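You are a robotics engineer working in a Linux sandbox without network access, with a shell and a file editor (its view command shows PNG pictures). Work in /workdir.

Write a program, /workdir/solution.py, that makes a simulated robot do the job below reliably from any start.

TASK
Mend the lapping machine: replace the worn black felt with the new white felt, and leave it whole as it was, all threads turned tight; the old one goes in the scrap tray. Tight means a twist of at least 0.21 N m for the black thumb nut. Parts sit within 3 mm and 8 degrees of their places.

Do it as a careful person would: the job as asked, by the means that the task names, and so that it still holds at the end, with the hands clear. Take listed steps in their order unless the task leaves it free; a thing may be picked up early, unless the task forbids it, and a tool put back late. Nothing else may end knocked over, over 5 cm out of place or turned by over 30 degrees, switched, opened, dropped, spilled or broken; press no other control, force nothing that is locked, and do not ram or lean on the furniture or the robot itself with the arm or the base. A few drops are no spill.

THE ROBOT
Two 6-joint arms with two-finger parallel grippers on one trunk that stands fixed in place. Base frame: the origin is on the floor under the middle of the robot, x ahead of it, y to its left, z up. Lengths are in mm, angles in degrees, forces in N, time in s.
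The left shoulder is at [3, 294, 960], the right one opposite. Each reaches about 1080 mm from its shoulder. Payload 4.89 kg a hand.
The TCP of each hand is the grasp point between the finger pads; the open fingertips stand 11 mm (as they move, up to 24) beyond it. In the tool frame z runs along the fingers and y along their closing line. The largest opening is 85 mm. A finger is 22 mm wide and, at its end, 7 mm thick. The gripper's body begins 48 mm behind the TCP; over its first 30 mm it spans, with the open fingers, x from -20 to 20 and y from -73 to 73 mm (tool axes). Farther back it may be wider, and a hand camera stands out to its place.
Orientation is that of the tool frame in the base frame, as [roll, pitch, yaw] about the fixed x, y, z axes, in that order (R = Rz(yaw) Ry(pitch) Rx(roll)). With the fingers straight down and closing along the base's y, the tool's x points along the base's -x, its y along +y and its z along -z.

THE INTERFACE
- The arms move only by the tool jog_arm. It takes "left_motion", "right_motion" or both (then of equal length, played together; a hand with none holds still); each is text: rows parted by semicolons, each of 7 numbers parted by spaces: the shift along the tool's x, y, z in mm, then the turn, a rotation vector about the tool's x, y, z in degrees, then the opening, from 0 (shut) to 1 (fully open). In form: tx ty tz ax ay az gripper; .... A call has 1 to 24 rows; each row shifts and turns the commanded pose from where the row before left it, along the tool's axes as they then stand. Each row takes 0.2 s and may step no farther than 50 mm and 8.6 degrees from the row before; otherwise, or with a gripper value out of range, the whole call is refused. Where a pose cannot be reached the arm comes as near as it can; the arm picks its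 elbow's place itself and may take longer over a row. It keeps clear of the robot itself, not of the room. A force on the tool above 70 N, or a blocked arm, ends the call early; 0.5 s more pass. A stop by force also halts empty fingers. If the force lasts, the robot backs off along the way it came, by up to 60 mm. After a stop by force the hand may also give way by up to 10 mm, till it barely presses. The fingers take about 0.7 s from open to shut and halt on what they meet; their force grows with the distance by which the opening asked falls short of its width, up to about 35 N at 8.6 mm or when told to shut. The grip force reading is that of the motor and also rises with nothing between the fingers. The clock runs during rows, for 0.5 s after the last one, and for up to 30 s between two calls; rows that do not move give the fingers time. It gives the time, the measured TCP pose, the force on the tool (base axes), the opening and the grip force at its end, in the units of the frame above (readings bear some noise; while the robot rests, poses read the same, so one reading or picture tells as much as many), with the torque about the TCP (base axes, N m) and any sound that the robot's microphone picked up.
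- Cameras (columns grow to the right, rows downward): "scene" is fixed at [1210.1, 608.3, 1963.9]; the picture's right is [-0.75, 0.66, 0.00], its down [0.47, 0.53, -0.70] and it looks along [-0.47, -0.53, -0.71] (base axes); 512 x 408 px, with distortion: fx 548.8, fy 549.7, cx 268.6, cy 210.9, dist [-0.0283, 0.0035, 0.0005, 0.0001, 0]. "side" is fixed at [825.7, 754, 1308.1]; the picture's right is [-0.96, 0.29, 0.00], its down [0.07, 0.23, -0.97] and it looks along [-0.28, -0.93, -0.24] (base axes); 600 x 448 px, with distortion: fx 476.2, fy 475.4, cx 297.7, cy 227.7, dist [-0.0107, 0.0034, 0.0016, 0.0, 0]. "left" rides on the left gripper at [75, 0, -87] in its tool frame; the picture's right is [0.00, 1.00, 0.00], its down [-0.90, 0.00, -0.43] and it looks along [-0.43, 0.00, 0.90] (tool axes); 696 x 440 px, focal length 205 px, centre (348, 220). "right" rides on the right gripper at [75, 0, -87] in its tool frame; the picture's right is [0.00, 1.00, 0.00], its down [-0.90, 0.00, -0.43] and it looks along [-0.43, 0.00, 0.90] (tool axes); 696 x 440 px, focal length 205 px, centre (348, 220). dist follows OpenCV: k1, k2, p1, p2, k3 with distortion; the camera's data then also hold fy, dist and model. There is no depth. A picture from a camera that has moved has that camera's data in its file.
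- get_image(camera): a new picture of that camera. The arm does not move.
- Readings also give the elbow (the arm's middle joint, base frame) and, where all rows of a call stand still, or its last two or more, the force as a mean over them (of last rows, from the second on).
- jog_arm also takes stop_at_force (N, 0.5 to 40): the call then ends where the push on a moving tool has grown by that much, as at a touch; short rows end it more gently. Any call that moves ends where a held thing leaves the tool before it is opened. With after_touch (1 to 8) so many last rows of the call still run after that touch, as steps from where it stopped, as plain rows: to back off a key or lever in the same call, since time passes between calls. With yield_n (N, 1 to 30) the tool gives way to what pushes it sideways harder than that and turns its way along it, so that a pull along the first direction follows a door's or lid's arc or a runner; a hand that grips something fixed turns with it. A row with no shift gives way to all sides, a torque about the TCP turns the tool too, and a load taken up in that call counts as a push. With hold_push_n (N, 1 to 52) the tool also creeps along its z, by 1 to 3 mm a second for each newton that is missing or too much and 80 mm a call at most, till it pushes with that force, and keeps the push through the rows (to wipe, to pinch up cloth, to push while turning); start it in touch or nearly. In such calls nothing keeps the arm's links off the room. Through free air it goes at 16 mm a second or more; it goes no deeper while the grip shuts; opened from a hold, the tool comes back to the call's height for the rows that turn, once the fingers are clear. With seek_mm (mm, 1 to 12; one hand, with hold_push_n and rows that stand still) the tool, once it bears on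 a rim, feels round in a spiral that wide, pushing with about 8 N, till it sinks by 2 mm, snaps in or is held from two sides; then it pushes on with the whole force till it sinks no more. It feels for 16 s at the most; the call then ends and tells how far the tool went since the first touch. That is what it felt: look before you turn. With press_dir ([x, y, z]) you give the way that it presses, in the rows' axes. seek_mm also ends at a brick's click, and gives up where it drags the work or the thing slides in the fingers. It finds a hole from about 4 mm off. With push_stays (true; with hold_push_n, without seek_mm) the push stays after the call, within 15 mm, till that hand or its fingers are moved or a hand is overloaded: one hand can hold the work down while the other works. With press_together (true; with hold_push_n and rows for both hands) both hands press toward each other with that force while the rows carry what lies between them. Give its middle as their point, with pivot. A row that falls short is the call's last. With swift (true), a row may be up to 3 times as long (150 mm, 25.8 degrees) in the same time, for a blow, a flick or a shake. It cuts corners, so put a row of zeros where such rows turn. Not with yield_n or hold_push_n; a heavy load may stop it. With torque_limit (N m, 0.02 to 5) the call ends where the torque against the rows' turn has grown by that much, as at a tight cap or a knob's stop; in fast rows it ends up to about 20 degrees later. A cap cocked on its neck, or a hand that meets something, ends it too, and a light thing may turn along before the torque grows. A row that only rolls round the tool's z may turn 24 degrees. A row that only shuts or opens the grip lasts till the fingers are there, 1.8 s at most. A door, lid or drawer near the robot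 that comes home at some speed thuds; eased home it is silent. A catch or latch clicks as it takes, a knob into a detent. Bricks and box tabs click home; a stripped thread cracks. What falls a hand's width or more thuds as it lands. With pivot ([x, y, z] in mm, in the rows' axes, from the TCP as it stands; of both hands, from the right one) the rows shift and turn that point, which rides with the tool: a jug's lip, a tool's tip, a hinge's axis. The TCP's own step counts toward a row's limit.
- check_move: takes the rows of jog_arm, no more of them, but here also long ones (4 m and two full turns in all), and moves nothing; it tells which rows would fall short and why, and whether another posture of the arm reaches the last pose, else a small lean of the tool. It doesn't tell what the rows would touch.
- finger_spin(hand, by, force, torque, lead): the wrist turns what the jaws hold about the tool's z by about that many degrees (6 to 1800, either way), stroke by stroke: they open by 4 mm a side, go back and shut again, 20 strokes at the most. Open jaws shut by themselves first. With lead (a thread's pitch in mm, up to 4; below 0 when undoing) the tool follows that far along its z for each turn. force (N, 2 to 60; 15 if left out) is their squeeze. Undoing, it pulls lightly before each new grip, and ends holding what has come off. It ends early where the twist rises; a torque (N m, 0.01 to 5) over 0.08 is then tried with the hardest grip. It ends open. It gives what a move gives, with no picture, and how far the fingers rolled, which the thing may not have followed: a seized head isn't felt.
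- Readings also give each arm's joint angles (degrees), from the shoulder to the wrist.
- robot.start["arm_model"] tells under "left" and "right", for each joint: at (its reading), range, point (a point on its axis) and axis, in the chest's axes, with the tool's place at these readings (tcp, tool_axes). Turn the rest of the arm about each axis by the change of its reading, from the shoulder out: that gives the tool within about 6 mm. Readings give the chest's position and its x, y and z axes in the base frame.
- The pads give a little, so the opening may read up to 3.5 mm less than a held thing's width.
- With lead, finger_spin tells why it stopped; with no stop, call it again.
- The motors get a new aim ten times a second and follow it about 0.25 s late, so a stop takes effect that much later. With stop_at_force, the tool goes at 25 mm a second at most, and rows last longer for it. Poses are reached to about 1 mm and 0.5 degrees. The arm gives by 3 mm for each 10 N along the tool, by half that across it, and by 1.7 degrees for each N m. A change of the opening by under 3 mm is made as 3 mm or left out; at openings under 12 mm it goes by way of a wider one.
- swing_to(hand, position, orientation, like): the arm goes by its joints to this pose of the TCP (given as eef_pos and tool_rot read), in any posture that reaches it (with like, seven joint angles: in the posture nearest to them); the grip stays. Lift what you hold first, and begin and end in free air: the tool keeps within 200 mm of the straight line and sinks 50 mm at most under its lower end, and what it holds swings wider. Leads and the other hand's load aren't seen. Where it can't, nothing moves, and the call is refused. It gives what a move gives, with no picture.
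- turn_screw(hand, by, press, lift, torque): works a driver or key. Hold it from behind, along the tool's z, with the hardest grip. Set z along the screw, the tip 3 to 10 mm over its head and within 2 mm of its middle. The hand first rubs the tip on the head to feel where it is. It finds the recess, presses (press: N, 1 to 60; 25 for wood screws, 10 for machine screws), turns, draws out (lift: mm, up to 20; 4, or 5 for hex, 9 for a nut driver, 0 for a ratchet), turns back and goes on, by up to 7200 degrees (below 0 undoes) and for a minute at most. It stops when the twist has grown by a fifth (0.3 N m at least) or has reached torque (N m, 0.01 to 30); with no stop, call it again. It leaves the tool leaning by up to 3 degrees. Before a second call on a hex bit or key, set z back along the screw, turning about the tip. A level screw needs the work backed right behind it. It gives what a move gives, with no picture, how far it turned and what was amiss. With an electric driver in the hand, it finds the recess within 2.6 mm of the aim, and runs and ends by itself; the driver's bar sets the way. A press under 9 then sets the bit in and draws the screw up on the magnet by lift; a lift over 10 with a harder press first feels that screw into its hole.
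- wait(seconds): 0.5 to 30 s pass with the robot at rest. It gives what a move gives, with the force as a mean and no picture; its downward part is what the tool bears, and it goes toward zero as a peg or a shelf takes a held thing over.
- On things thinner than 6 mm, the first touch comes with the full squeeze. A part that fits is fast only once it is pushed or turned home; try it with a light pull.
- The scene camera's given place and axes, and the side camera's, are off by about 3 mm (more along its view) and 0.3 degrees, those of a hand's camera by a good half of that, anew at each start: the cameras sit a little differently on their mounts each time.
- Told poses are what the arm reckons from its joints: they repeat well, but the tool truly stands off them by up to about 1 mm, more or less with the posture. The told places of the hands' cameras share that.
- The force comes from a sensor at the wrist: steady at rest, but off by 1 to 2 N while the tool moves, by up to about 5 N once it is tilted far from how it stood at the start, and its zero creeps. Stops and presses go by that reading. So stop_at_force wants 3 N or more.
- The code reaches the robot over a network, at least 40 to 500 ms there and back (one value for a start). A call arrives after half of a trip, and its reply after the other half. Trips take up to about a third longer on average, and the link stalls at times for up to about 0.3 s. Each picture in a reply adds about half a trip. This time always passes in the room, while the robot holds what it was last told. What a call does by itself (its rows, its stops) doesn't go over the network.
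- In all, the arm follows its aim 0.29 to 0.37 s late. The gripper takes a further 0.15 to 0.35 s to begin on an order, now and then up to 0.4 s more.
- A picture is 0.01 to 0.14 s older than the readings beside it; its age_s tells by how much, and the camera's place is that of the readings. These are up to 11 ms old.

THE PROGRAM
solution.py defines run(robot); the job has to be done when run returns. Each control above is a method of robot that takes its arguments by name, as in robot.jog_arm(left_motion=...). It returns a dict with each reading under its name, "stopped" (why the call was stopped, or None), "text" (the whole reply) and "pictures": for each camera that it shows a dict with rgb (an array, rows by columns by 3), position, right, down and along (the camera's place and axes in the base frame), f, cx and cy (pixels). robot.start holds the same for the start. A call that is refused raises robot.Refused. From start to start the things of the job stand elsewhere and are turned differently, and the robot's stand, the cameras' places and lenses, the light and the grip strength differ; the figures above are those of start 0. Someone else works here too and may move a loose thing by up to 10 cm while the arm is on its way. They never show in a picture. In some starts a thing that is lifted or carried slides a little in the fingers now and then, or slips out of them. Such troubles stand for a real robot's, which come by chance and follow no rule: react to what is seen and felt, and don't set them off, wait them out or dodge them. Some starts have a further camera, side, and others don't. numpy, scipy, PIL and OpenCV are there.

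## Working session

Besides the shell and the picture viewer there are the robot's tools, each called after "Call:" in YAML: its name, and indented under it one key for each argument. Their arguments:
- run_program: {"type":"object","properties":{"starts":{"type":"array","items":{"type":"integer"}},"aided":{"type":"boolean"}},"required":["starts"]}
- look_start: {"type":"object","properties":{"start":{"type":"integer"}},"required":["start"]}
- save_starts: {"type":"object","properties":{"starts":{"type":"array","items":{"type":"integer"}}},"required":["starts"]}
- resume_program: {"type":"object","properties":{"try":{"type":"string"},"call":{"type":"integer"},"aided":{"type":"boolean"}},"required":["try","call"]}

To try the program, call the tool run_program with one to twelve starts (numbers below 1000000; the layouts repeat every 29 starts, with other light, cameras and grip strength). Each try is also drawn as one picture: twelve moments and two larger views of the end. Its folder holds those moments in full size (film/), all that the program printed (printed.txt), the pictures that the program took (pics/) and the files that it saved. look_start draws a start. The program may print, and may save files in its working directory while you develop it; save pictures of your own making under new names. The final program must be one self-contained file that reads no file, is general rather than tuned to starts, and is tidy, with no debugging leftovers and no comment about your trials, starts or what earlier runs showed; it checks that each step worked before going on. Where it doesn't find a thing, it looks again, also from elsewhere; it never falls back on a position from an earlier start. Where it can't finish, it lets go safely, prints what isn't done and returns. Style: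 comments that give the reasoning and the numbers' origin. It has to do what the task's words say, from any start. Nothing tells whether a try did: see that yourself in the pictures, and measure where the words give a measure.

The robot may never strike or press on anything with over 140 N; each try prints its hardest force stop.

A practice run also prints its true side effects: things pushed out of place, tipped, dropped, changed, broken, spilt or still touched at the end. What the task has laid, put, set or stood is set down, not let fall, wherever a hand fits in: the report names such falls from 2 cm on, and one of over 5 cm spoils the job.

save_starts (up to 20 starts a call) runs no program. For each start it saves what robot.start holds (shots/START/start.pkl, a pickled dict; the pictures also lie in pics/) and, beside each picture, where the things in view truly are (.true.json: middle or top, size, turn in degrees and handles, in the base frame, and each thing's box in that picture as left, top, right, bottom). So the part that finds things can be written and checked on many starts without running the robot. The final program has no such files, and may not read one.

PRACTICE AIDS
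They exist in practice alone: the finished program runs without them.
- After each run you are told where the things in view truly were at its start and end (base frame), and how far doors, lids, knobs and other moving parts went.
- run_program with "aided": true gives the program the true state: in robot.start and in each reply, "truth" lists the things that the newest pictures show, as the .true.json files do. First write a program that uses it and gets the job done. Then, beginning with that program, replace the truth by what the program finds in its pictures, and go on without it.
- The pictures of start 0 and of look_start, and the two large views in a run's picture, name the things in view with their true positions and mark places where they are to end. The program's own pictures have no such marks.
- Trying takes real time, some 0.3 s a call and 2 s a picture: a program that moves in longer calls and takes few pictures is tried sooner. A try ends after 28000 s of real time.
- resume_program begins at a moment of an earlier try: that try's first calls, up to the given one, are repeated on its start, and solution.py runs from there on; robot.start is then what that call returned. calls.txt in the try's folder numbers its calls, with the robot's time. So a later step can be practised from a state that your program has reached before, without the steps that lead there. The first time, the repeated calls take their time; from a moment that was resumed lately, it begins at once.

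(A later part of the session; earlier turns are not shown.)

```bash
cd /workdir; cat > dump.py <<'E'
import json,glob,pickle,sys,os
for s in range(23,40):
    T={}
    for f in glob.glob(f'shots/{s}/pics/*.true.json'):
        for t in json.load(open(f))['things']: T[t['name']]=t
    g=lambda n:[int(v) for v in (T[n].get('centre') or T[n]['top'])] if n in T else None
    print(s,len(T),g('lapping machine'),g('white felt'),g('scrap tray'),g('worn black felt')[2],g('red spindle cap')[2])
E
python3 dump.py
cat > mont.py <<'E'
import cv2,numpy as np,sys
def mont(files,out,cols,scale=1.0):
    ims=[cv2.imread(f) if isinstance(f,str) else f for f in files]
    h=max(i.shape[0] for i in ims); w=max(i.shape[1] for i in ims)
    rows=(len(ims)+cols-1)//cols
    M=np.zeros((rows*h,cols*w,3),np.uint8)
    for k,i in enumerate(ims): M[k//cols*h:k//cols*h+i.shape[0],k%cols*w:k%cols*w+i.shape[1]]=i
    if scale!=1: M=cv2.resize(M,None,fx=scale,fy=scale,interpolation=cv2.INTER_AREA if scale<1 else cv2.INTER_CUBIC)
    cv2.imwrite(out,M)
if __name__=='__main__':
    mont(sys.argv[4:],sys.argv[1],int(sys.argv[2]),float(sys.argv[3]))
E
mkdir -p v; python3 mont.py v/m1.png 4 0.9 $(for i in 1 2 3 4 5 6 7 8 9 10 11 12; do echo shots/$i/pics/000_scene.png; done); python3 mont.py v/m2.png 4 0.9 $(for i in $(seq 13 28); do echo shots/$i/pics/000_scene.png; done)
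```

```text
23 9 [698, -60, 1022] [678, 65, 947] [715, 233, 944] 1029 1104
24 9 [704, -274, 1022] [777, -98, 947] [681, 25, 952] 1029 1104
25 9 [668, -266, 1022] [691, -91, 947] [726, 79, 944] 1029 1104
26 9 [767, -128, 1022] [757, -12, 947] [723, 118, 944] 1029 1104
27 9 [775, -97, 1022] [796, 12, 947] [698, 182, 944] 1029 1104
28 9 [764, -139, 1022] [707, -37, 947] [753, 177, 944] 1029 1104
29 9 [814, -178, 1022] [804, -47, 947] [810, 144, 944] 1029 1104
30 9 [700, -189, 1022] [693, -40, 947] [655, 132, 952] 1029 1104
31 9 [665, -58, 1022] [685, 72, 947] [725, 196, 952] 1029 1104
32 9 [832, -235, 1022] [806, -46, 947] [760, 87, 944] 1029 1104
33 9 [715, -191, 1022] [745, 10, 947] [747, 147, 944] 1029 1104
34 9 [786, -173, 1022] [759, 14, 947] [806, 140, 944] 1029 1104
35 9 [812, -168, 1022] [724, 9, 947] [749, 157, 944] 1029 1104
36 9 [635, -202, 1022] [656, 7, 947] [714, 134, 944] 1029 1104
37 9 [739, -131, 1022] [676, -2, 947] [692, 172, 944] 1029 1104
38 9 [733, -224, 1022] [745, -40, 947] [831, -72, 944] 1029 1104
39 9 [797, -137, 1022] [852, -43, 947] [865, 91, 944] 1029 1104
```

View /workdir/v/m1.png

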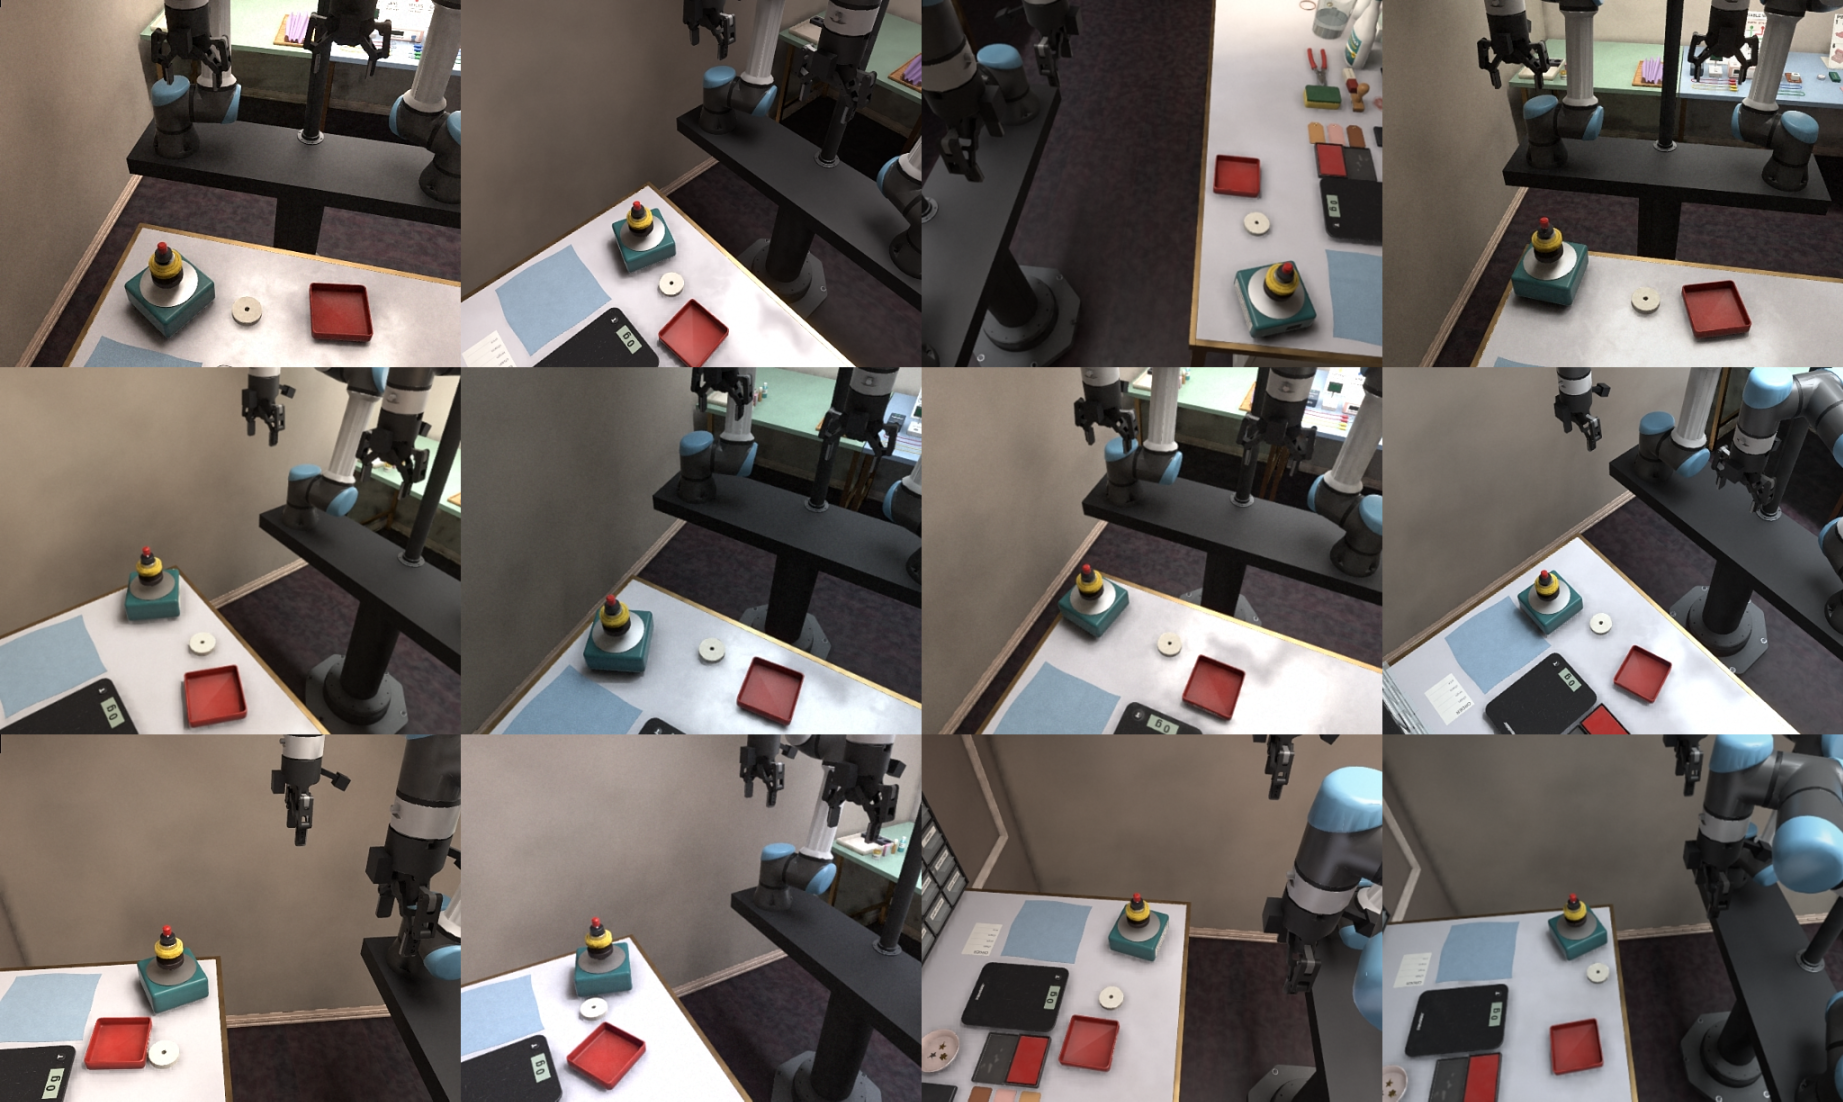

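View /workdir/v/m2.png

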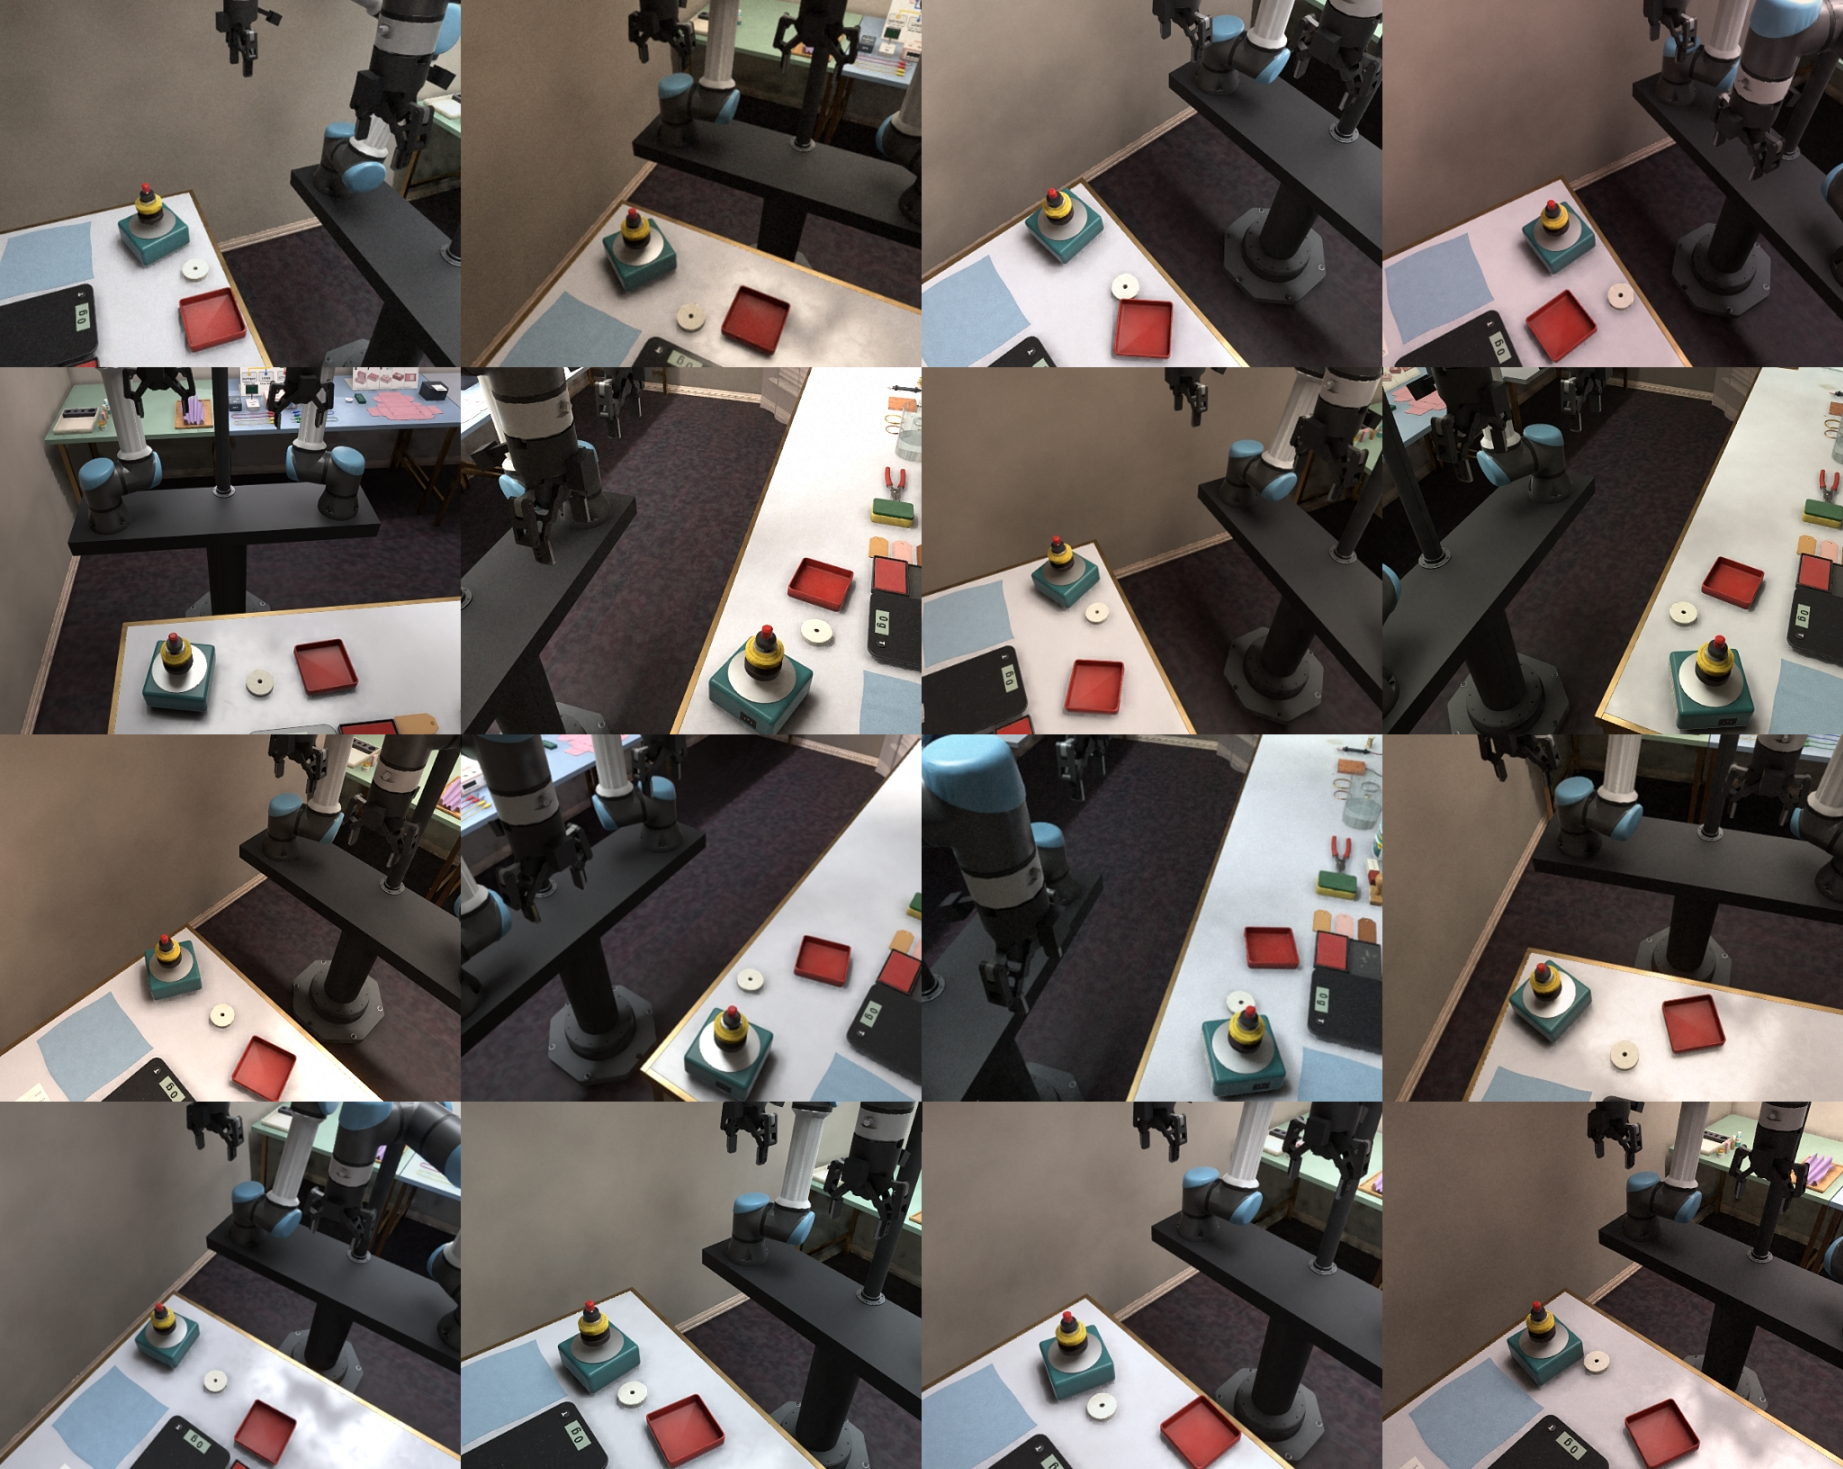

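```bash
cd /workdir; cat > lib0.py <<'E'
import numpy as np, cv2, pickle
from scipy.spatial.transform import Rotation as Rot
def rot_of(rpy): return Rot.from_euler('xyz',rpy,degrees=True)
def down(yaw=0,pitch=0):
    return Rot.from_euler('z',yaw,degrees=True)*Rot.from_euler('y',-pitch,degrees=True)*rot_of([180,0,180])
class Arm:
    def __init__(s,robot,side):
        s.robot=robot; s.side=side; s.r=robot.start; s.g=1.0
    @property
    def p(s): return np.array(s.r[s.side+'_eef_pos'])
    @property
    def R(s): return rot_of(s.r[s.side+'_tool_rot'])
    def jog(s,rows,**k):
        t=';'.join(' '.join('%.3f'%v for v in r) for r in rows)
        s.r=s.robot.jog_arm(**{s.side+'_motion':t},**k); return s.r
    def move(s,p,R=None,g=None,step=40,**k):
        R=s.R if R is None else R
        if g is not None: s.g=g
        d=np.array(p)-s.p; w=(s.R.inv()*R).as_rotvec(degrees=True)
        n=max(1,int(np.ceil(max(np.linalg.norm(d)/step,np.linalg.norm(w)/8))))
        Rc=s.R; rows=[]
        for i in range(n):
            rows.append([*Rc.inv().apply(d/n),*(w/n),s.g]); Rc=Rc*Rot.from_rotvec(w/n,degrees=True)
        for i in range(0,n,24): s.jog(rows[i:i+24],**k)
        return s.r
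    def show(s,tag=''):
        r=s.r; k=s.side
        print(tag,'t',r['time_s'],r[k+'_eef_pos'],r[k+'_tool_rot'],'F',r[k+'_ft_force'],'M',r[k+'_moment'],'w',r[k+'_width'],r[k+'_finger_force'],r['stopped'])
def truth(r): return {t['name']:t for t in r['truth']} if isinstance(r['truth'],list) else r['truth']
E
cat lib0.py > solution.py; cat >> solution.py <<'E'
def run(robot):
    print(type(robot.start['truth']), str(robot.start['truth'])[:300])
    T=truth(robot.start); m=np.array(T['lapping machine']['centre']); yaw=T['lapping machine']['yaw']
    a=Arm(robot,'right')
    a.move([m[0],m[1],1250],down()); a.show(); print(a.r['text']); print(a.r['pictures'].keys())
    robot.get_image(camera='right')
    a.move([m[0],m[1],1140],down()); a.show()
    robot.get_image(camera='right')
    a.move([m[0]-100,m[1],1160],down(0,20)); a.show()
    robot.get_image(camera='right')
    a.move([m[0]-80,m[1],1110],down(0,30)); a.show()
    robot.get_image(camera='right')
    a.move([m[0]-110,m[1],1020],down(0,30)); a.show()
    r=robot.get_image(camera='right'); print(r['text'], r.keys())
E
```

```text
(no output)
```

Call:
run_program:
  starts: [8]
  aided: true

```text
start 8: the program ran to its end; ended at 9 s after 10 calls; force stops 0; side effects: none; picture: runs/003_start8/film.png
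truly, at the start (base frame, mm): lapping machine middle [739.0, -130.0, 1022.0], turned -90.0 degrees; white felt middle [676.0, -2.0, 947.0], turned -73.0 degrees; brass spacer middle [739.0, -130.0, 1044.0], turned -90.0 degrees; yellow cotton mop middle [739.0, -130.0, 1059.0], turned -90.0 degrees; clamp flange middle [739.0, -130.0, 1071.0], turned -90.0 degrees; black thumb nut middle [739.0, -130.0, 1083.0], turned -90.0 degrees; red spindle cap middle [739.0, -130.0, 1104.0], turned -90.0 degrees; worn black felt middle [739.0, -130.0, 1029.0], turned -90.0 degrees; scrap tray top [692.0, 172.0, 944.0], turned -71.0 degrees
truly, at the end (base frame, mm): lapping machine middle [739.0, -130.0, 1022.0], turned -90.0 degrees; white felt middle [676.0, -2.0, 947.0], turned -73.0 degrees; brass spacer middle [739.0, -130.0, 1044.0], turned -90.0 degrees; yellow cotton mop middle [739.0, -130.0, 1059.0], turned -90.0 degrees; clamp flange middle [739.0, -130.0, 1071.0], turned -90.0 degrees; black thumb nut middle [739.0, -130.0, 1083.0], turned -90.0 degrees; red spindle cap middle [739.0, -130.0, 1104.0], turned -90.0 degrees; worn black felt middle [739.0, -130.0, 1029.0], turned -90.0 degrees; scrap tray top [692.0, 172.0, 944.0], turned -71.0 degrees; bench scale tare button middle [834.0, 10.0, 959.0], slid to -0.0 (shut 0.0, open 2.0); polishing cloth middle [908.0, -147.0, 941.0], its own corners [[808.0, -43.0, 941.0], [802.0, -241.0, 941.0], [1001.0, -247.0, 941.0], [1007.0, -50.0, 941.0]], 100% lying open; scrap tray middle [692.0, 172.0, 952.0], turned -71.0 degrees; bench scale middle [920.0, 65.0, 949.0], turned -90.0 degrees; ink pad middle [885.0, 213.0, 948.0], turned -90.0 degrees
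truly, parts that move: bench scale tare button slides from 0 (shut) to 2 (open) mm: -0 at the start, -0 to -0 on the way, -0 at the end
<class 'list'> [{'name': 'lapping machine', 'centre': [739.0, -130.0, 1022.0], 'size': [125.0, 125.0, 164.0], 'yaw': -90.0, 'tilt': 0, 'foot_top_z': [940.0, 1104.0]}, {'name': 'white felt', 'centre': [676.0, -2.0, 947.0], 'size': [58.0, 58.0, 14.0], 'yaw': -73.0, 'tilt': 0, 'foot_top_z': [940.0, 954.0]}, {'name': 
 t 2.6 [735.3, -132.4, 1248.8] [180.0, 0.1, -180.0] F [0.0, -0.1, 0.0] M [0.01, 0.0, 0.02] w 85.1 0.1 None
time_s: 2.6
left_eef_pos: [370.9, 115.5, 1310.2]
left_tool_rot: [-180.0, 0.0, -180.0]
left_ft_force: [0.1, -0.5, -0.4]
left_moment: [0.07, 0.02, 0.0]
left_width: 85.1
left_finger_force: 0.1
left_joint angles: [26.5, -5.4, 0.0, 69.8, 64.4, 90.0, 26.5]
left_elbow: [21.2, 430.9, 1382.8]
right_eef_pos: [735.3, -132.4, 1248.8]
right_tool_rot: [180.0, 0.1, -180.0]
right_ft_force: [0.0, -0.1, 0.0]
right_moment: [0.01, 0.0, 0.02]
right_width: 85.1
right_finger_force: 0.1
right_joint angles: [12.6, 48.8, 0.0, 1.4, 50.3, 90.0, 12.6]
right_elbow: [370.9, -343.0, 1239.9]
right hand out of reach, approached as far as the arm can: row 8 (row 8: joint 3 at its end (1 is at the shoulder); short by 5.0 mm and 0.0 degrees)
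right joints allow a turn about the tool's z of: [160.0, -180.0]
chest position: [0.2, -0.3, 960.1]
chest axes: [[1.0, 0.0002, -0.0002], [-0.0002, 1.0, 0.0], [0.0002, 0.0, 1.0]]
dict_keys([])
 t 4.3 [738.7, -130.3, 1141.0] [180.0, -0.2, -180.0] F [0.0, 0.1, 0.4] M [0.0, -0.02, 0.01] w 85.1 0.1 None
 t 6.0 [638.2, -130.1, 1159.0] [179.9, 20.3, -179.9] F [0.2, -0.1, 0.5] M [0.04, 0.06, 0.04] w 85.1 0.1 None
 t 7.4 [659.1, -129.7, 1110.1] [179.8, 29.7, 179.7] F [0.1, -0.1, 0.7] M [0.03, 0.08, 0.06] w 85.1 0.1 None
 t 9.0 [629.9, -130.2, 1020.3] [-179.7, 30.3, 179.9] F [0.0, 0.2, 1.1] M [-0.01, 0.1, 0.03] w 85.1 0.1 None
taken dict_keys(['stopped', 'text', 'taken', 'truth', 'pictures'])
```

```bash
cd /workdir; ls runs/003_start8 runs/003_start8/pics; cat runs/003_start8/calls.txt | cut -c1-200; python3 mont.py v/m1.png 2 1.4 $(ls runs/003_start8/pics/*right.png | tail -4)
```

```text
runs/003_start8:
calls.txt
film
film.png
pics
printed.txt
solution.py

runs/003_start8/pics:
000_left.json
000_left.png
000_right.json
000_right.png
000_scene.json
000_scene.png
000_side.json
000_side.png
002_right.json
002_right.png
004_right.json
004_right.png
007_right.json
007_right.png
009_right.json
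009_right.png
011_right.json
011_right.png
1 2.6 s jog_arm
2 2.8 s get_image
3 4.3 s jog_arm
4 4.5 s get_image
5 6.0 s jog_arm
6 6.1 s get_image
7 7.4 s jog_arm
8 7.5 s get_image
9 9.0 s jog_arm
10 9.1 s get_image
```

View /workdir/v/m1.png

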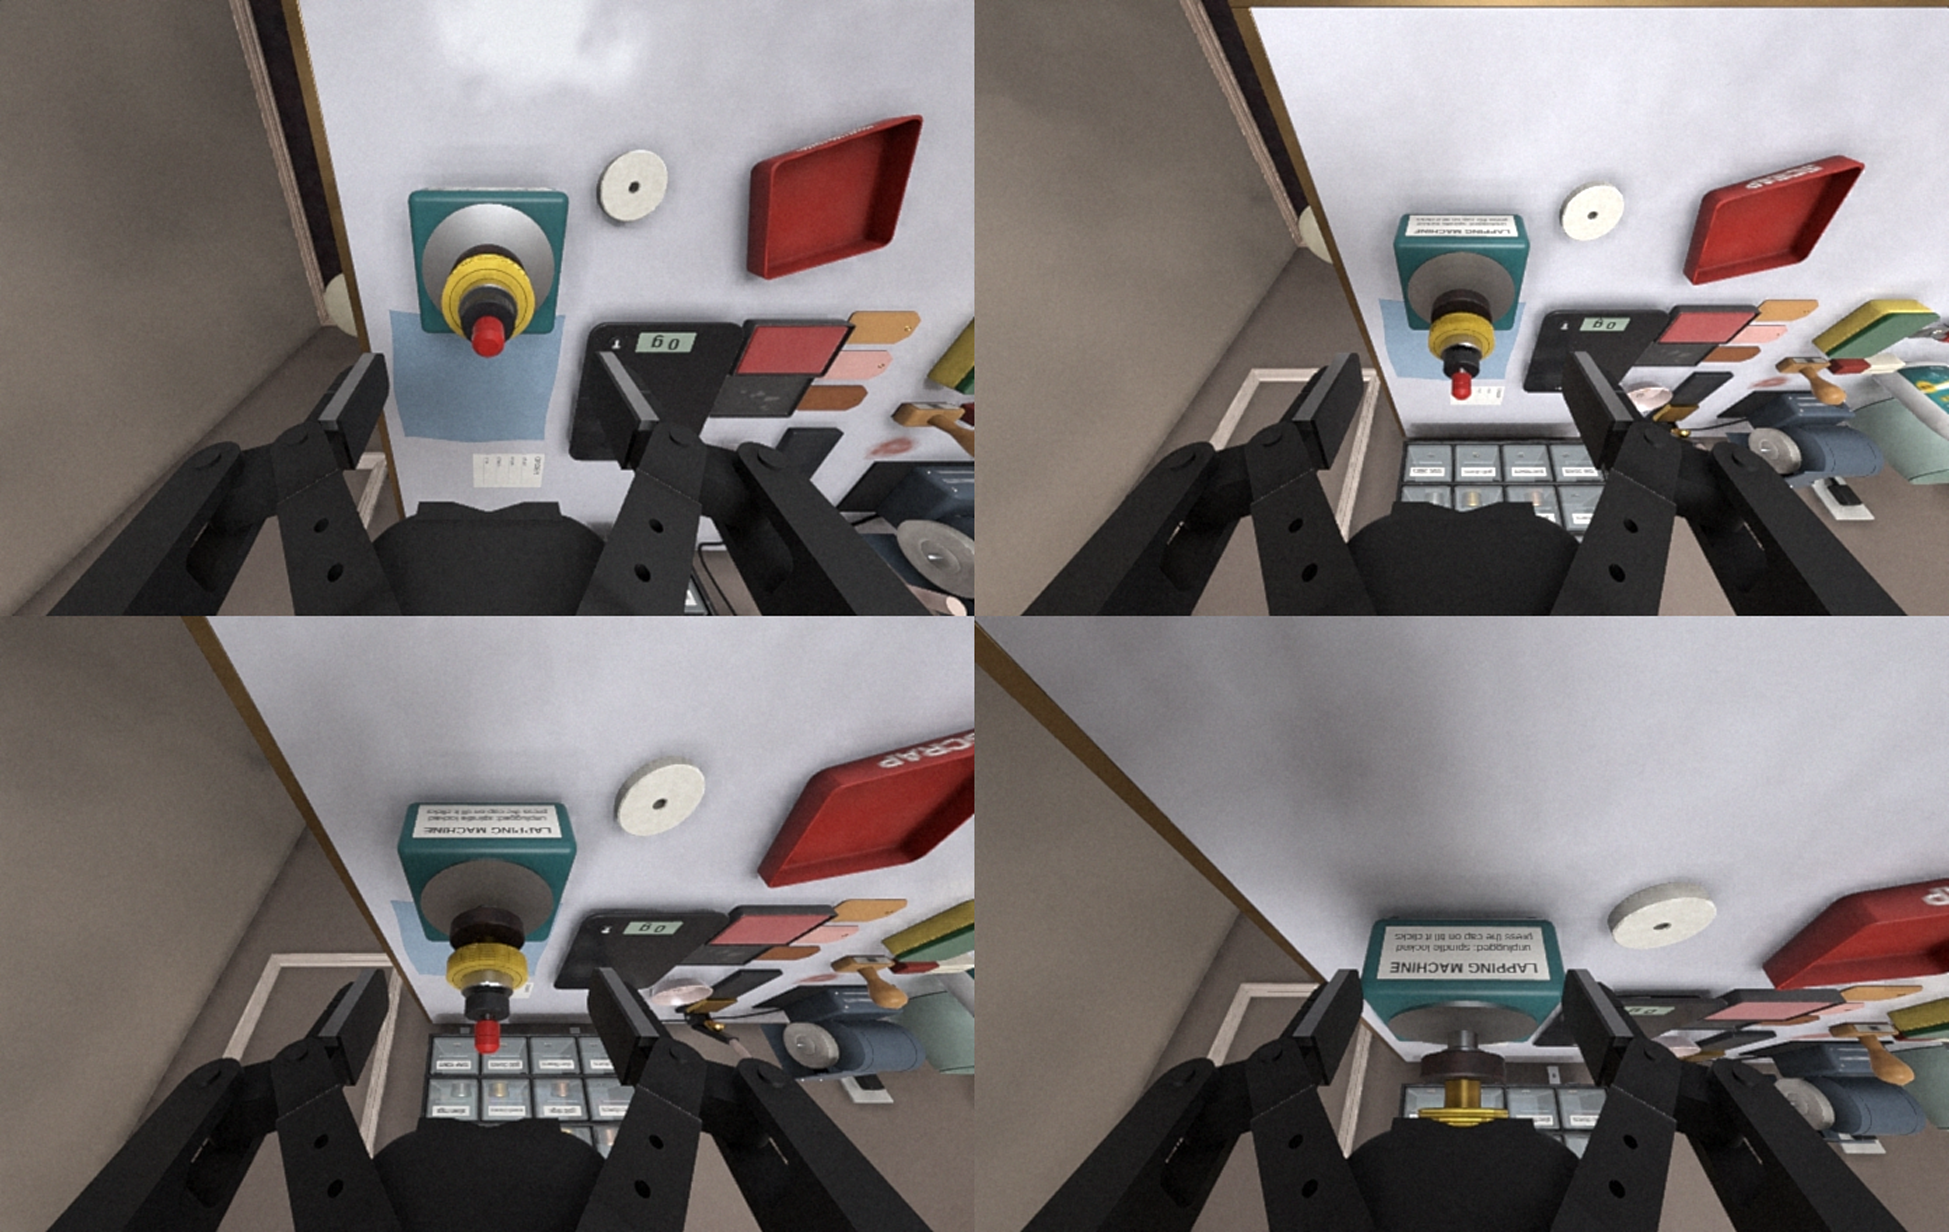

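```bash
cd /workdir; cat lib0.py > solution.py; cat >> solution.py <<'E'
def run(robot):
    T=truth(robot.start); m=np.array(T['lapping machine']['centre']); yaw=T['lapping machine']['yaw']
    a=Arm(robot,'right')
    P=np.array([640,-200,1150.])
    a.move(P,down()); a.show()
    for i in range(3):
        a.move(P,down()); a.show('again')
    for i in range(2):
        a.jog([[0,0,0,0,0,0,1]]); a.show('zero')
    for i in range(3):
        a.jog([[0.3,0,0,0,0,0,1]]); a.show('+.3')
    for i in range(3):
        a.jog([[-0.3,0,0,0,0,0,1]]); a.show('-.3')
    a.move([590,-100,1100],down()); 
    for w in (85,58,36,16):
        a.move([590,-100,975],down(),g=w/85); a.jog([[0,0,0,0,0,0,a.g]]*4)
        a.move([590,-100,945],down(),step=2,stop_at_force=4); a.show('touch %d'%w)
        if w==85: print(a.r['text'])
        a.r=robot.wait(seconds=0.5); a.show('  wait')
    a.move([590,-100,1150],down(),g=0.5)
    a.move([m[0],m[1],1150],down())
    a.move([m[0],m[1],1123],down());a.move([m[0],m[1],1123],down()); a.show('at cap')
    robot.get_image(camera='right')
    a.g=0; a.jog([[0,0,0,0,0,0,0]]); a.show('grip')
    robot.get_image(camera='right')
    for i in range(10):
        a.jog([[0,0,-1.5,0,0,0,0]]); a.show('pull'); 
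        if 'sound' in a.r['text'] or 'hear' in a.r['text']: print(a.r['text'])
    a.move([m[0],m[1],1150],down());a.show()
    r=robot.get_image(camera='right'); print(truth(r).get('red spindle cap'))
E
```

```text
(no output)
```

Call:
run_program:
  starts: [8]
  aided: true

```text
start 8: the program ran to its end; ended at 63 s after 48 calls; force stops 0; side effects: lm cap is still touched; picture: runs/004_start8/film.png
truly, at the start (base frame, mm): lapping machine middle [739.0, -130.0, 1022.0], turned -90.0 degrees; white felt middle [676.0, -2.0, 947.0], turned -73.0 degrees; brass spacer middle [739.0, -130.0, 1044.0], turned -90.0 degrees; yellow cotton mop middle [739.0, -130.0, 1059.0], turned -90.0 degrees; clamp flange middle [739.0, -130.0, 1071.0], turned -90.0 degrees; black thumb nut middle [739.0, -130.0, 1083.0], turned -90.0 degrees; red spindle cap middle [739.0, -130.0, 1104.0], turned -90.0 degrees; worn black felt middle [739.0, -130.0, 1029.0], turned -90.0 degrees; scrap tray top [692.0, 172.0, 944.0], turned -71.0 degrees
truly, at the end (base frame, mm): lapping machine middle [739.0, -130.0, 1022.0], turned -90.0 degrees; white felt middle [676.0, -2.0, 947.0], turned -73.0 degrees; brass spacer middle [739.0, -130.0, 1044.0], turned -90.0 degrees; yellow cotton mop middle [739.0, -130.0, 1059.0], turned -90.0 degrees; clamp flange middle [739.0, -130.0, 1071.0], turned -90.0 degrees; black thumb nut middle [739.0, -130.0, 1083.0], turned -90.0 degrees; red spindle cap middle [738.0, -130.0, 1132.0], turned -90.0 degrees; worn black felt middle [739.0, -130.0, 1029.0], turned -90.0 degrees; scrap tray top [692.0, 172.0, 944.0], turned -71.0 degrees; bench scale tare button middle [834.0, 10.0, 959.0], slid to -0.0 (shut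 0.0, open 2.0); polishing cloth middle [908.0, -147.0, 941.0], its own corners [[808.0, -43.0, 941.0], [802.0, -241.0, 941.0], [1001.0, -247.0, 941.0], [1007.0, -50.0, 941.0]], 100% lying open; bench scale middle [920.0, 65.0, 949.0], turned -90.0 degrees; scrap tray middle [692.0, 172.0, 952.0], turned -71.0 degrees; order card middle [1075.0, -100.0, 941.0], its own corners [[1037.0, -152.0, 940.0], [1113.0, -152.0, 940.0], [1113.0, -48.0, 940.0], [1037.0, -48.0, 940.0]], 100% lying open; ink pad middle [885.0, 213.0, 948.0], turned -90.0 degrees
truly, parts that move: bench scale tare button slides from 0 (shut) to 2 (open) mm: -0 at the start, -0 to -0 on the way, -0 at the end
wait t 43.9 [590.0, -100.2, 964.1] [180.0, 0.0, -180.0] F [0.0, 0.2, 1.0] M [-0.02, -0.01, 0.01] w 16.3 0.0 None
at cap t 49.4 [739.4, -129.8, 1122.2] [180.0, -0.1, -180.0] F [0.0, 0.0, 0.9] M [0.01, 0.01, 0.02] w 42.6 0.1 None
grip t 51.2 [739.5, -130.4, 1122.6] [179.7, 0.2, 180.0] F [0.1, -0.7, 0.4] M [0.03, -0.02, 0.0] w 16.0 31.6 None
pull t 52.5 [739.5, -130.4, 1122.7] [179.7, 0.1, 180.0] F [-0.3, -0.3, -1.9] M [0.04, -0.01, 0.01] w 16.0 31.9 None
pull t 53.5 [739.7, -130.5, 1125.4] [179.8, 0.2, 180.0] F [-0.2, -0.1, 0.1] M [0.02, -0.03, 0.01] w 16.0 31.4 None
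time_s: 53.5
left_eef_pos: [370.8, 115.4, 1310.3]
left_tool_rot: [-180.0, 0.0, -180.0]
left_ft_force: [-0.8, 0.0, -0.5]
left_moment: [-0.01, -0.1, 0.02]
left_width: 85.1
left_finger_force: 0.0
left_joint angles: [26.5, -5.4, 0.0, 69.8, 64.4, 90.0, 26.5]
left_elbow: [21.2, 430.9, 1382.8]
right_eef_pos: [739.7, -130.5, 1125.4]
right_tool_rot: [179.8, 0.2, 180.0]
right_ft_force: [-0.2, -0.1, 0.1]
right_moment: [0.02, -0.03, 0.01]
right_width: 16.0
right_finger_force: 31.4
right_joint angles: [12.6, 33.9, 0.0, 48.1, 82.2, 89.8, 12.6]
right_elbow: [290.0, -362.1, 1313.2]
right joints allow a turn about the tool's z of: [160.0, -180.0]
chest position: [0.1, -0.3, 960.1]
chest axes: [[1.0, 0.0, -0.0001], [0.0, 1.0, 0.0], [0.0001, 0.0, 1.0]]
heard: pop
pull t 54.5 [739.5, -130.3, 1126.5] [179.8, 0.1, 180.0] F [-0.3, 0.0, 0.4] M [0.01, -0.06, 0.01] w 16.0 31.9 None
pull t 55.5 [739.5, -130.3, 1128.6] [179.8, 0.1, 180.0] F [0.2, 0.5, 0.6] M [-0.06, 0.02, 0.01] w 16.0 31.4 None
pull t 56.5 [739.4, -130.3, 1129.5] [179.8, 0.1, 180.0] F [0.3, 0.2, 0.1] M [-0.03, 0.04, 0.01] w 16.0 32.0 None
pull t 57.5 [739.4, -130.3, 1131.7] [179.8, 0.1, 180.0] F [0.0, 0.2, 0.1] M [-0.03, -0.01, 0.0] w 16.0 32.0 None
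pull t 58.6 [739.4, -130.5, 1133.3] [179.8, 0.1, 180.0] F [-0.2, 0.1, 0.6] M [-0.01, -0.02, 0.0] w 16.0 31.9 None
pull t 59.6 [739.7, -130.4, 1134.1] [179.8, 0.1, 180.0] F [-0.3, 0.4, 0.0] M [-0.05, -0.05, 0.0] w 16.0 31.9 None
pull t 60.7 [739.6, -130.5, 1136.0] [179.8, 0.2, 180.0] F [-0.7, 0.3, -0.3] M [-0.03, -0.09, 0.01] w 16.0 31.6 None
pull t 61.8 [739.4, -130.4, 1137.2] [179.8, 0.2, 180.0] F [-0.3, 0.3, -0.5] M [-0.03, -0.05, 0.01] w 16.0 31.3 None
 t 62.8 [738.4, -129.5, 1150.5] [-179.9, -0.1, -180.0] F [-0.4, 0.1, -0.3] M [0.0, -0.06, 0.0] w 16.0 31.9 None
{'name': 'red spindle cap', 'centre': [738.0, -130.0, 1132.0], 'size': [16.0, 16.0, 17.0], 'yaw': -90.0, 'tilt': 1, 'foot_top_z': [1124.0, 1141.0]}
```

```bash
cd /workdir; head -40 runs/004_start8/printed.txt | cut -c1-170 | grep -v left_; python3 - <<'E'
import cv2,glob
from mont import mont
fs=sorted(glob.glob('runs/004_start8/pics/*right.png'))[1:]
mont([cv2.rotate(cv2.imread(f)[170:370,268:428],cv2.ROTATE_180) for f in fs],'v/m1.png',3,3.5)
E
```

```text
 t 2.3 [640.2, -199.9, 1149.7] [180.0, -0.1, -180.0] F [-0.4, -0.3, 0.4] M [0.03, -0.05, 0.0] w 85.1 0.1 None
again t 3.3 [639.9, -200.3, 1150.1] [180.0, 0.0, -180.0] F [-0.4, -0.1, 0.6] M [0.01, -0.06, 0.0] w 85.1 0.0 None
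again t 4.3 [639.9, -200.3, 1150.1] [180.0, 0.0, -180.0] F [-0.2, 0.0, 0.5] M [0.0, -0.02, 0.0] w 85.1 0.1 None
again t 5.3 [639.9, -200.3, 1150.1] [180.0, 0.0, -180.0] F [-0.6, 0.1, 0.4] M [-0.01, -0.08, 0.0] w 85.1 0.1 None
zero t 6.3 [639.9, -200.3, 1150.1] [180.0, 0.0, -180.0] F [-0.5, -0.1, 0.3] M [0.01, -0.07, -0.01] w 85.1 0.1 None
zero t 7.3 [639.9, -200.3, 1150.1] [180.0, 0.0, -180.0] F [-0.5, -0.2, 0.6] M [0.04, -0.07, 0.0] w 85.1 0.0 None
+.3 t 8.4 [639.9, -200.3, 1150.1] [180.0, 0.0, -180.0] F [-0.5, 0.0, 0.6] M [0.0, -0.06, 0.0] w 85.1 0.1 None
+.3 t 9.4 [639.2, -199.3, 1149.9] [180.0, 0.0, -180.0] F [0.0, 0.1, 0.2] M [0.0, 0.0, -0.01] w 85.1 0.1 None
+.3 t 10.4 [639.2, -199.3, 1149.9] [180.0, 0.0, -180.0] F [0.0, -0.2, 0.5] M [0.04, 0.01, -0.01] w 85.1 0.1 None
-.3 t 11.4 [639.2, -199.3, 1149.9] [180.0, 0.0, -180.0] F [-0.1, -0.1, 0.5] M [0.02, -0.01, -0.01] w 85.1 0.1 None
-.3 t 12.4 [639.2, -199.3, 1149.9] [180.0, 0.0, -180.0] F [0.0, -0.4, 0.5] M [0.06, 0.0, -0.01] w 85.1 0.0 None
-.3 t 13.5 [640.1, -200.0, 1150.1] [180.0, 0.0, -180.0] F [-0.1, 0.0, 0.2] M [0.0, -0.01, 0.0] w 85.1 0.0 None
touch 85 t 22.1 [590.0, -99.8, 950.8] [180.0, 0.0, -180.0] F [0.1, 0.5, 1.3] M [-0.05, 0.01, 0.02] w 85.1 0.8 stopped in row 16 (right hand): the force on the tool change
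time_s: 22.1
right_eef_pos: [590.0, -99.8, 950.8]
right_tool_rot: [180.0, 0.0, -180.0]
right_ft_force: [0.1, 0.5, 1.3]
right_moment: [-0.05, 0.01, 0.02]
right_width: 85.1
right_finger_force: 0.8
right_joint angles: [18.6, 20.6, 0.0, 94.4, 114.9, 90.0, 18.6]
right_elbow: [199.2, -366.0, 1357.9]
right joints allow a turn about the tool's z of: [150.0, -190.0]
chest position: [0.0, -0.3, 960.1]
chest axes: [[1.0, 0.0, 0.0], [0.0, 1.0, 0.0], [0.0, 0.0, 1.0]]
stopped in row 16 (right hand): the force on the tool changed by as much as was asked; the commanded pose now lies on the row's line, as far along as the tool got
  wait t 23.3 [590.0, -99.8, 950.8] [180.0, 0.0, -180.0] F [0.0, 0.2, 0.9] M [-0.03, 0.02, 0.02] w 85.1 0.0 None
touch 58 t 29.3 [590.5, -99.7, 959.1] [180.0, -0.1, -180.0] F [-0.4, -0.2, 1.4] M [0.01, -0.04, 0.03] w 58.5 0.0 stopped in row 10 (right hand): the force on the tool cha
  wait t 30.4 [590.5, -99.7, 959.1] [180.0, 0.0, -180.0] F [-0.2, 0.3, 0.8] M [-0.02, -0.03, 0.02] w 58.5 0.1 None
touch 36 t 36.1 [589.7, -100.7, 962.8] [180.0, -0.1, -180.0] F [-0.1, 0.0, 1.3] M [0.0, -0.04, 0.02] w 36.5 0.0 stopped in row 9 (right hand): the force on the tool chang
  wait t 37.3 [589.7, -100.7, 962.8] [180.0, 0.0, -180.0] F [0.0, 0.0, 0.9] M [0.01, -0.01, 0.03] w 36.5 0.0 None
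touch 16 t 42.8 [590.1, -100.3, 964.1] [180.0, 0.0, -180.0] F [0.1, 0.4, 1.4] M [-0.06, -0.01, 0.02] w 16.3 0.0 stopped in row 8 (right hand): the force on the tool chang
```

View /workdir/v/m1.png

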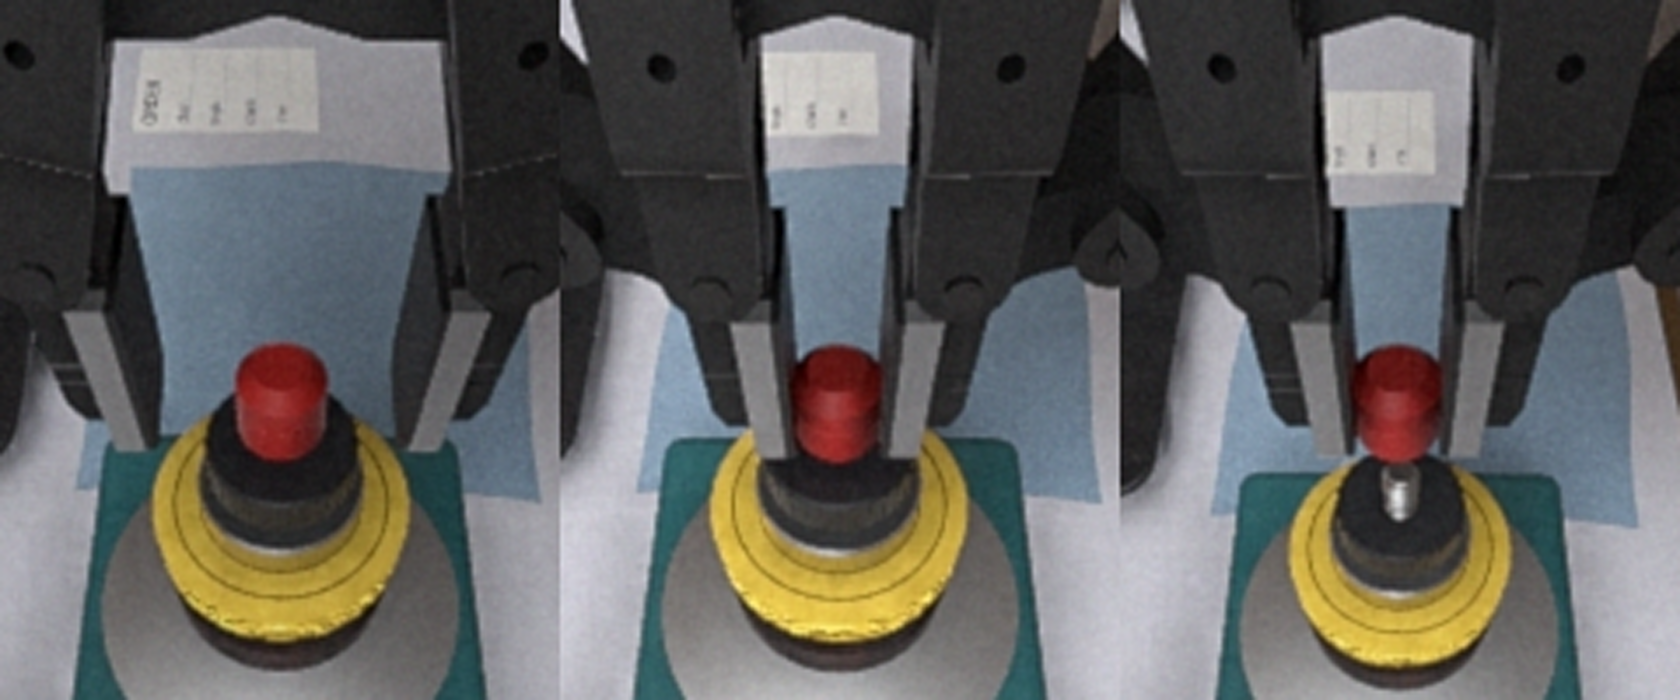

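```bash
cd /workdir; cat > lib0.py <<'E'
import numpy as np, cv2, pickle
from scipy.spatial.transform import Rotation as Rot
def rot_of(rpy): return Rot.from_euler('xyz',rpy,degrees=True)
def down(yaw=0,pitch=0):
    return Rot.from_euler('z',yaw,degrees=True)*Rot.from_euler('y',-pitch,degrees=True)*rot_of([180,0,180])
def ext(w): return float(np.interp(w,[0,16,36,58,72,85],[24,24.1,22.8,19.1,15.5,10.8]))
class Arm:
    def __init__(s,robot,side):
        s.robot=robot; s.side=side; s.r=robot.start; s.g=min(1,s.r[side+'_width']/85) if s.r[side+'_finger_force']<5 else 0; s.sync()
    def sync(s): s.cp=s.p; s.cR=s.R
    @property
    def p(s): return np.array(s.r[s.side+'_eef_pos'])
    @property
    def R(s): return rot_of(s.r[s.side+'_tool_rot'])
    def jog(s,rows,**k):
        t=';'.join(' '.join('%.3f'%v for v in r) for r in rows)
        p0=s.cp.copy()
        s.r=s.robot.jog_arm(**{s.side+'_motion':t},**k)
        for r in rows:
            s.cp=s.cp+s.cR.apply(r[:3]); s.cR=s.cR*Rot.from_rotvec(r[3:6],degrees=True)
        if s.r['stopped'] or 'hold_push_n' in k or 'out of reach' in s.r['text']: s.sync()
        return s.r
    def move(s,p,R=None,g=None,step=40,**k):
        R=s.cR if R is None else R
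        if g is not None: s.g=g
        d=np.array(p)-s.cp; w=(s.cR.inv()*R).as_rotvec(degrees=True)
        n=max(1,int(np.ceil(max(np.linalg.norm(d)/step,np.linalg.norm(w)/8))))
        Rc=s.cR; rows=[]
        for i in range(n):
            rows.append([*Rc.inv().apply(d/n),*(w/n),s.g]); Rc=Rc*Rot.from_rotvec(w/n,degrees=True)
        for i in range(0,n,24):
            s.jog(rows[i:i+24],**k)
            if s.r['stopped']: break
        return s.r
    def grip(s,w): s.g=w/85; return s.jog([[0,0,0,0,0,0,s.g]])
    def spin(s,**k):
        s.r=s.robot.finger_spin(hand=s.side,**k); s.sync(); s.g=min(1,s.r[s.side+'_width']/85) if s.r[s.side+'_finger_force']<5 else 0
    def show(s,tag=''):
        r=s.r; k=s.side
        extra=[l for l in r['text'].split('\n') if not l.startswith(('left_','right_','chest','time_s','right joints allow','left joints allow'))]
        print(tag,'t',r['time_s'],r[k+'_eef_pos'],r[k+'_tool_rot'],'F',r[k+'_ft_force'],'M',r[k+'_moment'],'w',r[k+'_width'],r[k+'_finger_force'],'j6',r[k+'_joint angles'][6],' | '.join(e[:260] for e in extra))
    def look(s,*names,cam=None):
        r=s.robot.get_image(camera=cam or s.side)
        if 'truth' in r:
            T=truth(r)
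            for n in T:
                if any(k in n for k in names): print('   truth',n,T[n].get('centre'),T[n].get('yaw'),T[n].get('tilt'))
        return r
def truth(r): return {t['name']:t for t in r['truth']} if isinstance(r['truth'],list) else r['truth']
E
cat lib0.py > solution.py; cat >> solution.py <<'E'
def run(robot):
    m=[739,-130]
    a=Arm(robot,'right')
    a.move([600,-200,1150],down()); a.move([600,-200,975]); a.move([600,-200,955],step=2,stop_at_force=3); a.show('set')
    a.grip(40); a.move([600,-200,1000]); a.look('cap'); a.move([600,-200,1150]); a.move([*m,1150],g=50/85)
    a.look('nut')
    a.move([*m,1078+ext(30)]); a.show('at nut'); a.look('nut')
    a.grip(0); a.show('grip')
    for i in range(4):
        a.jog([[0,0,0,0,0,-4,0]]); a.show('turn')
    a.jog([[0,0,0,0,0,-20,0]]*4); a.show('turn'); a.look('nut')
    a.spin(by=-720,force=20,lead=-1.25); a.show('spin'); a.look('nut')
    a.spin(by=-1800,force=20,lead=-1.25); a.show('spin'); a.look('nut')
E
```

```text
(no output)
```

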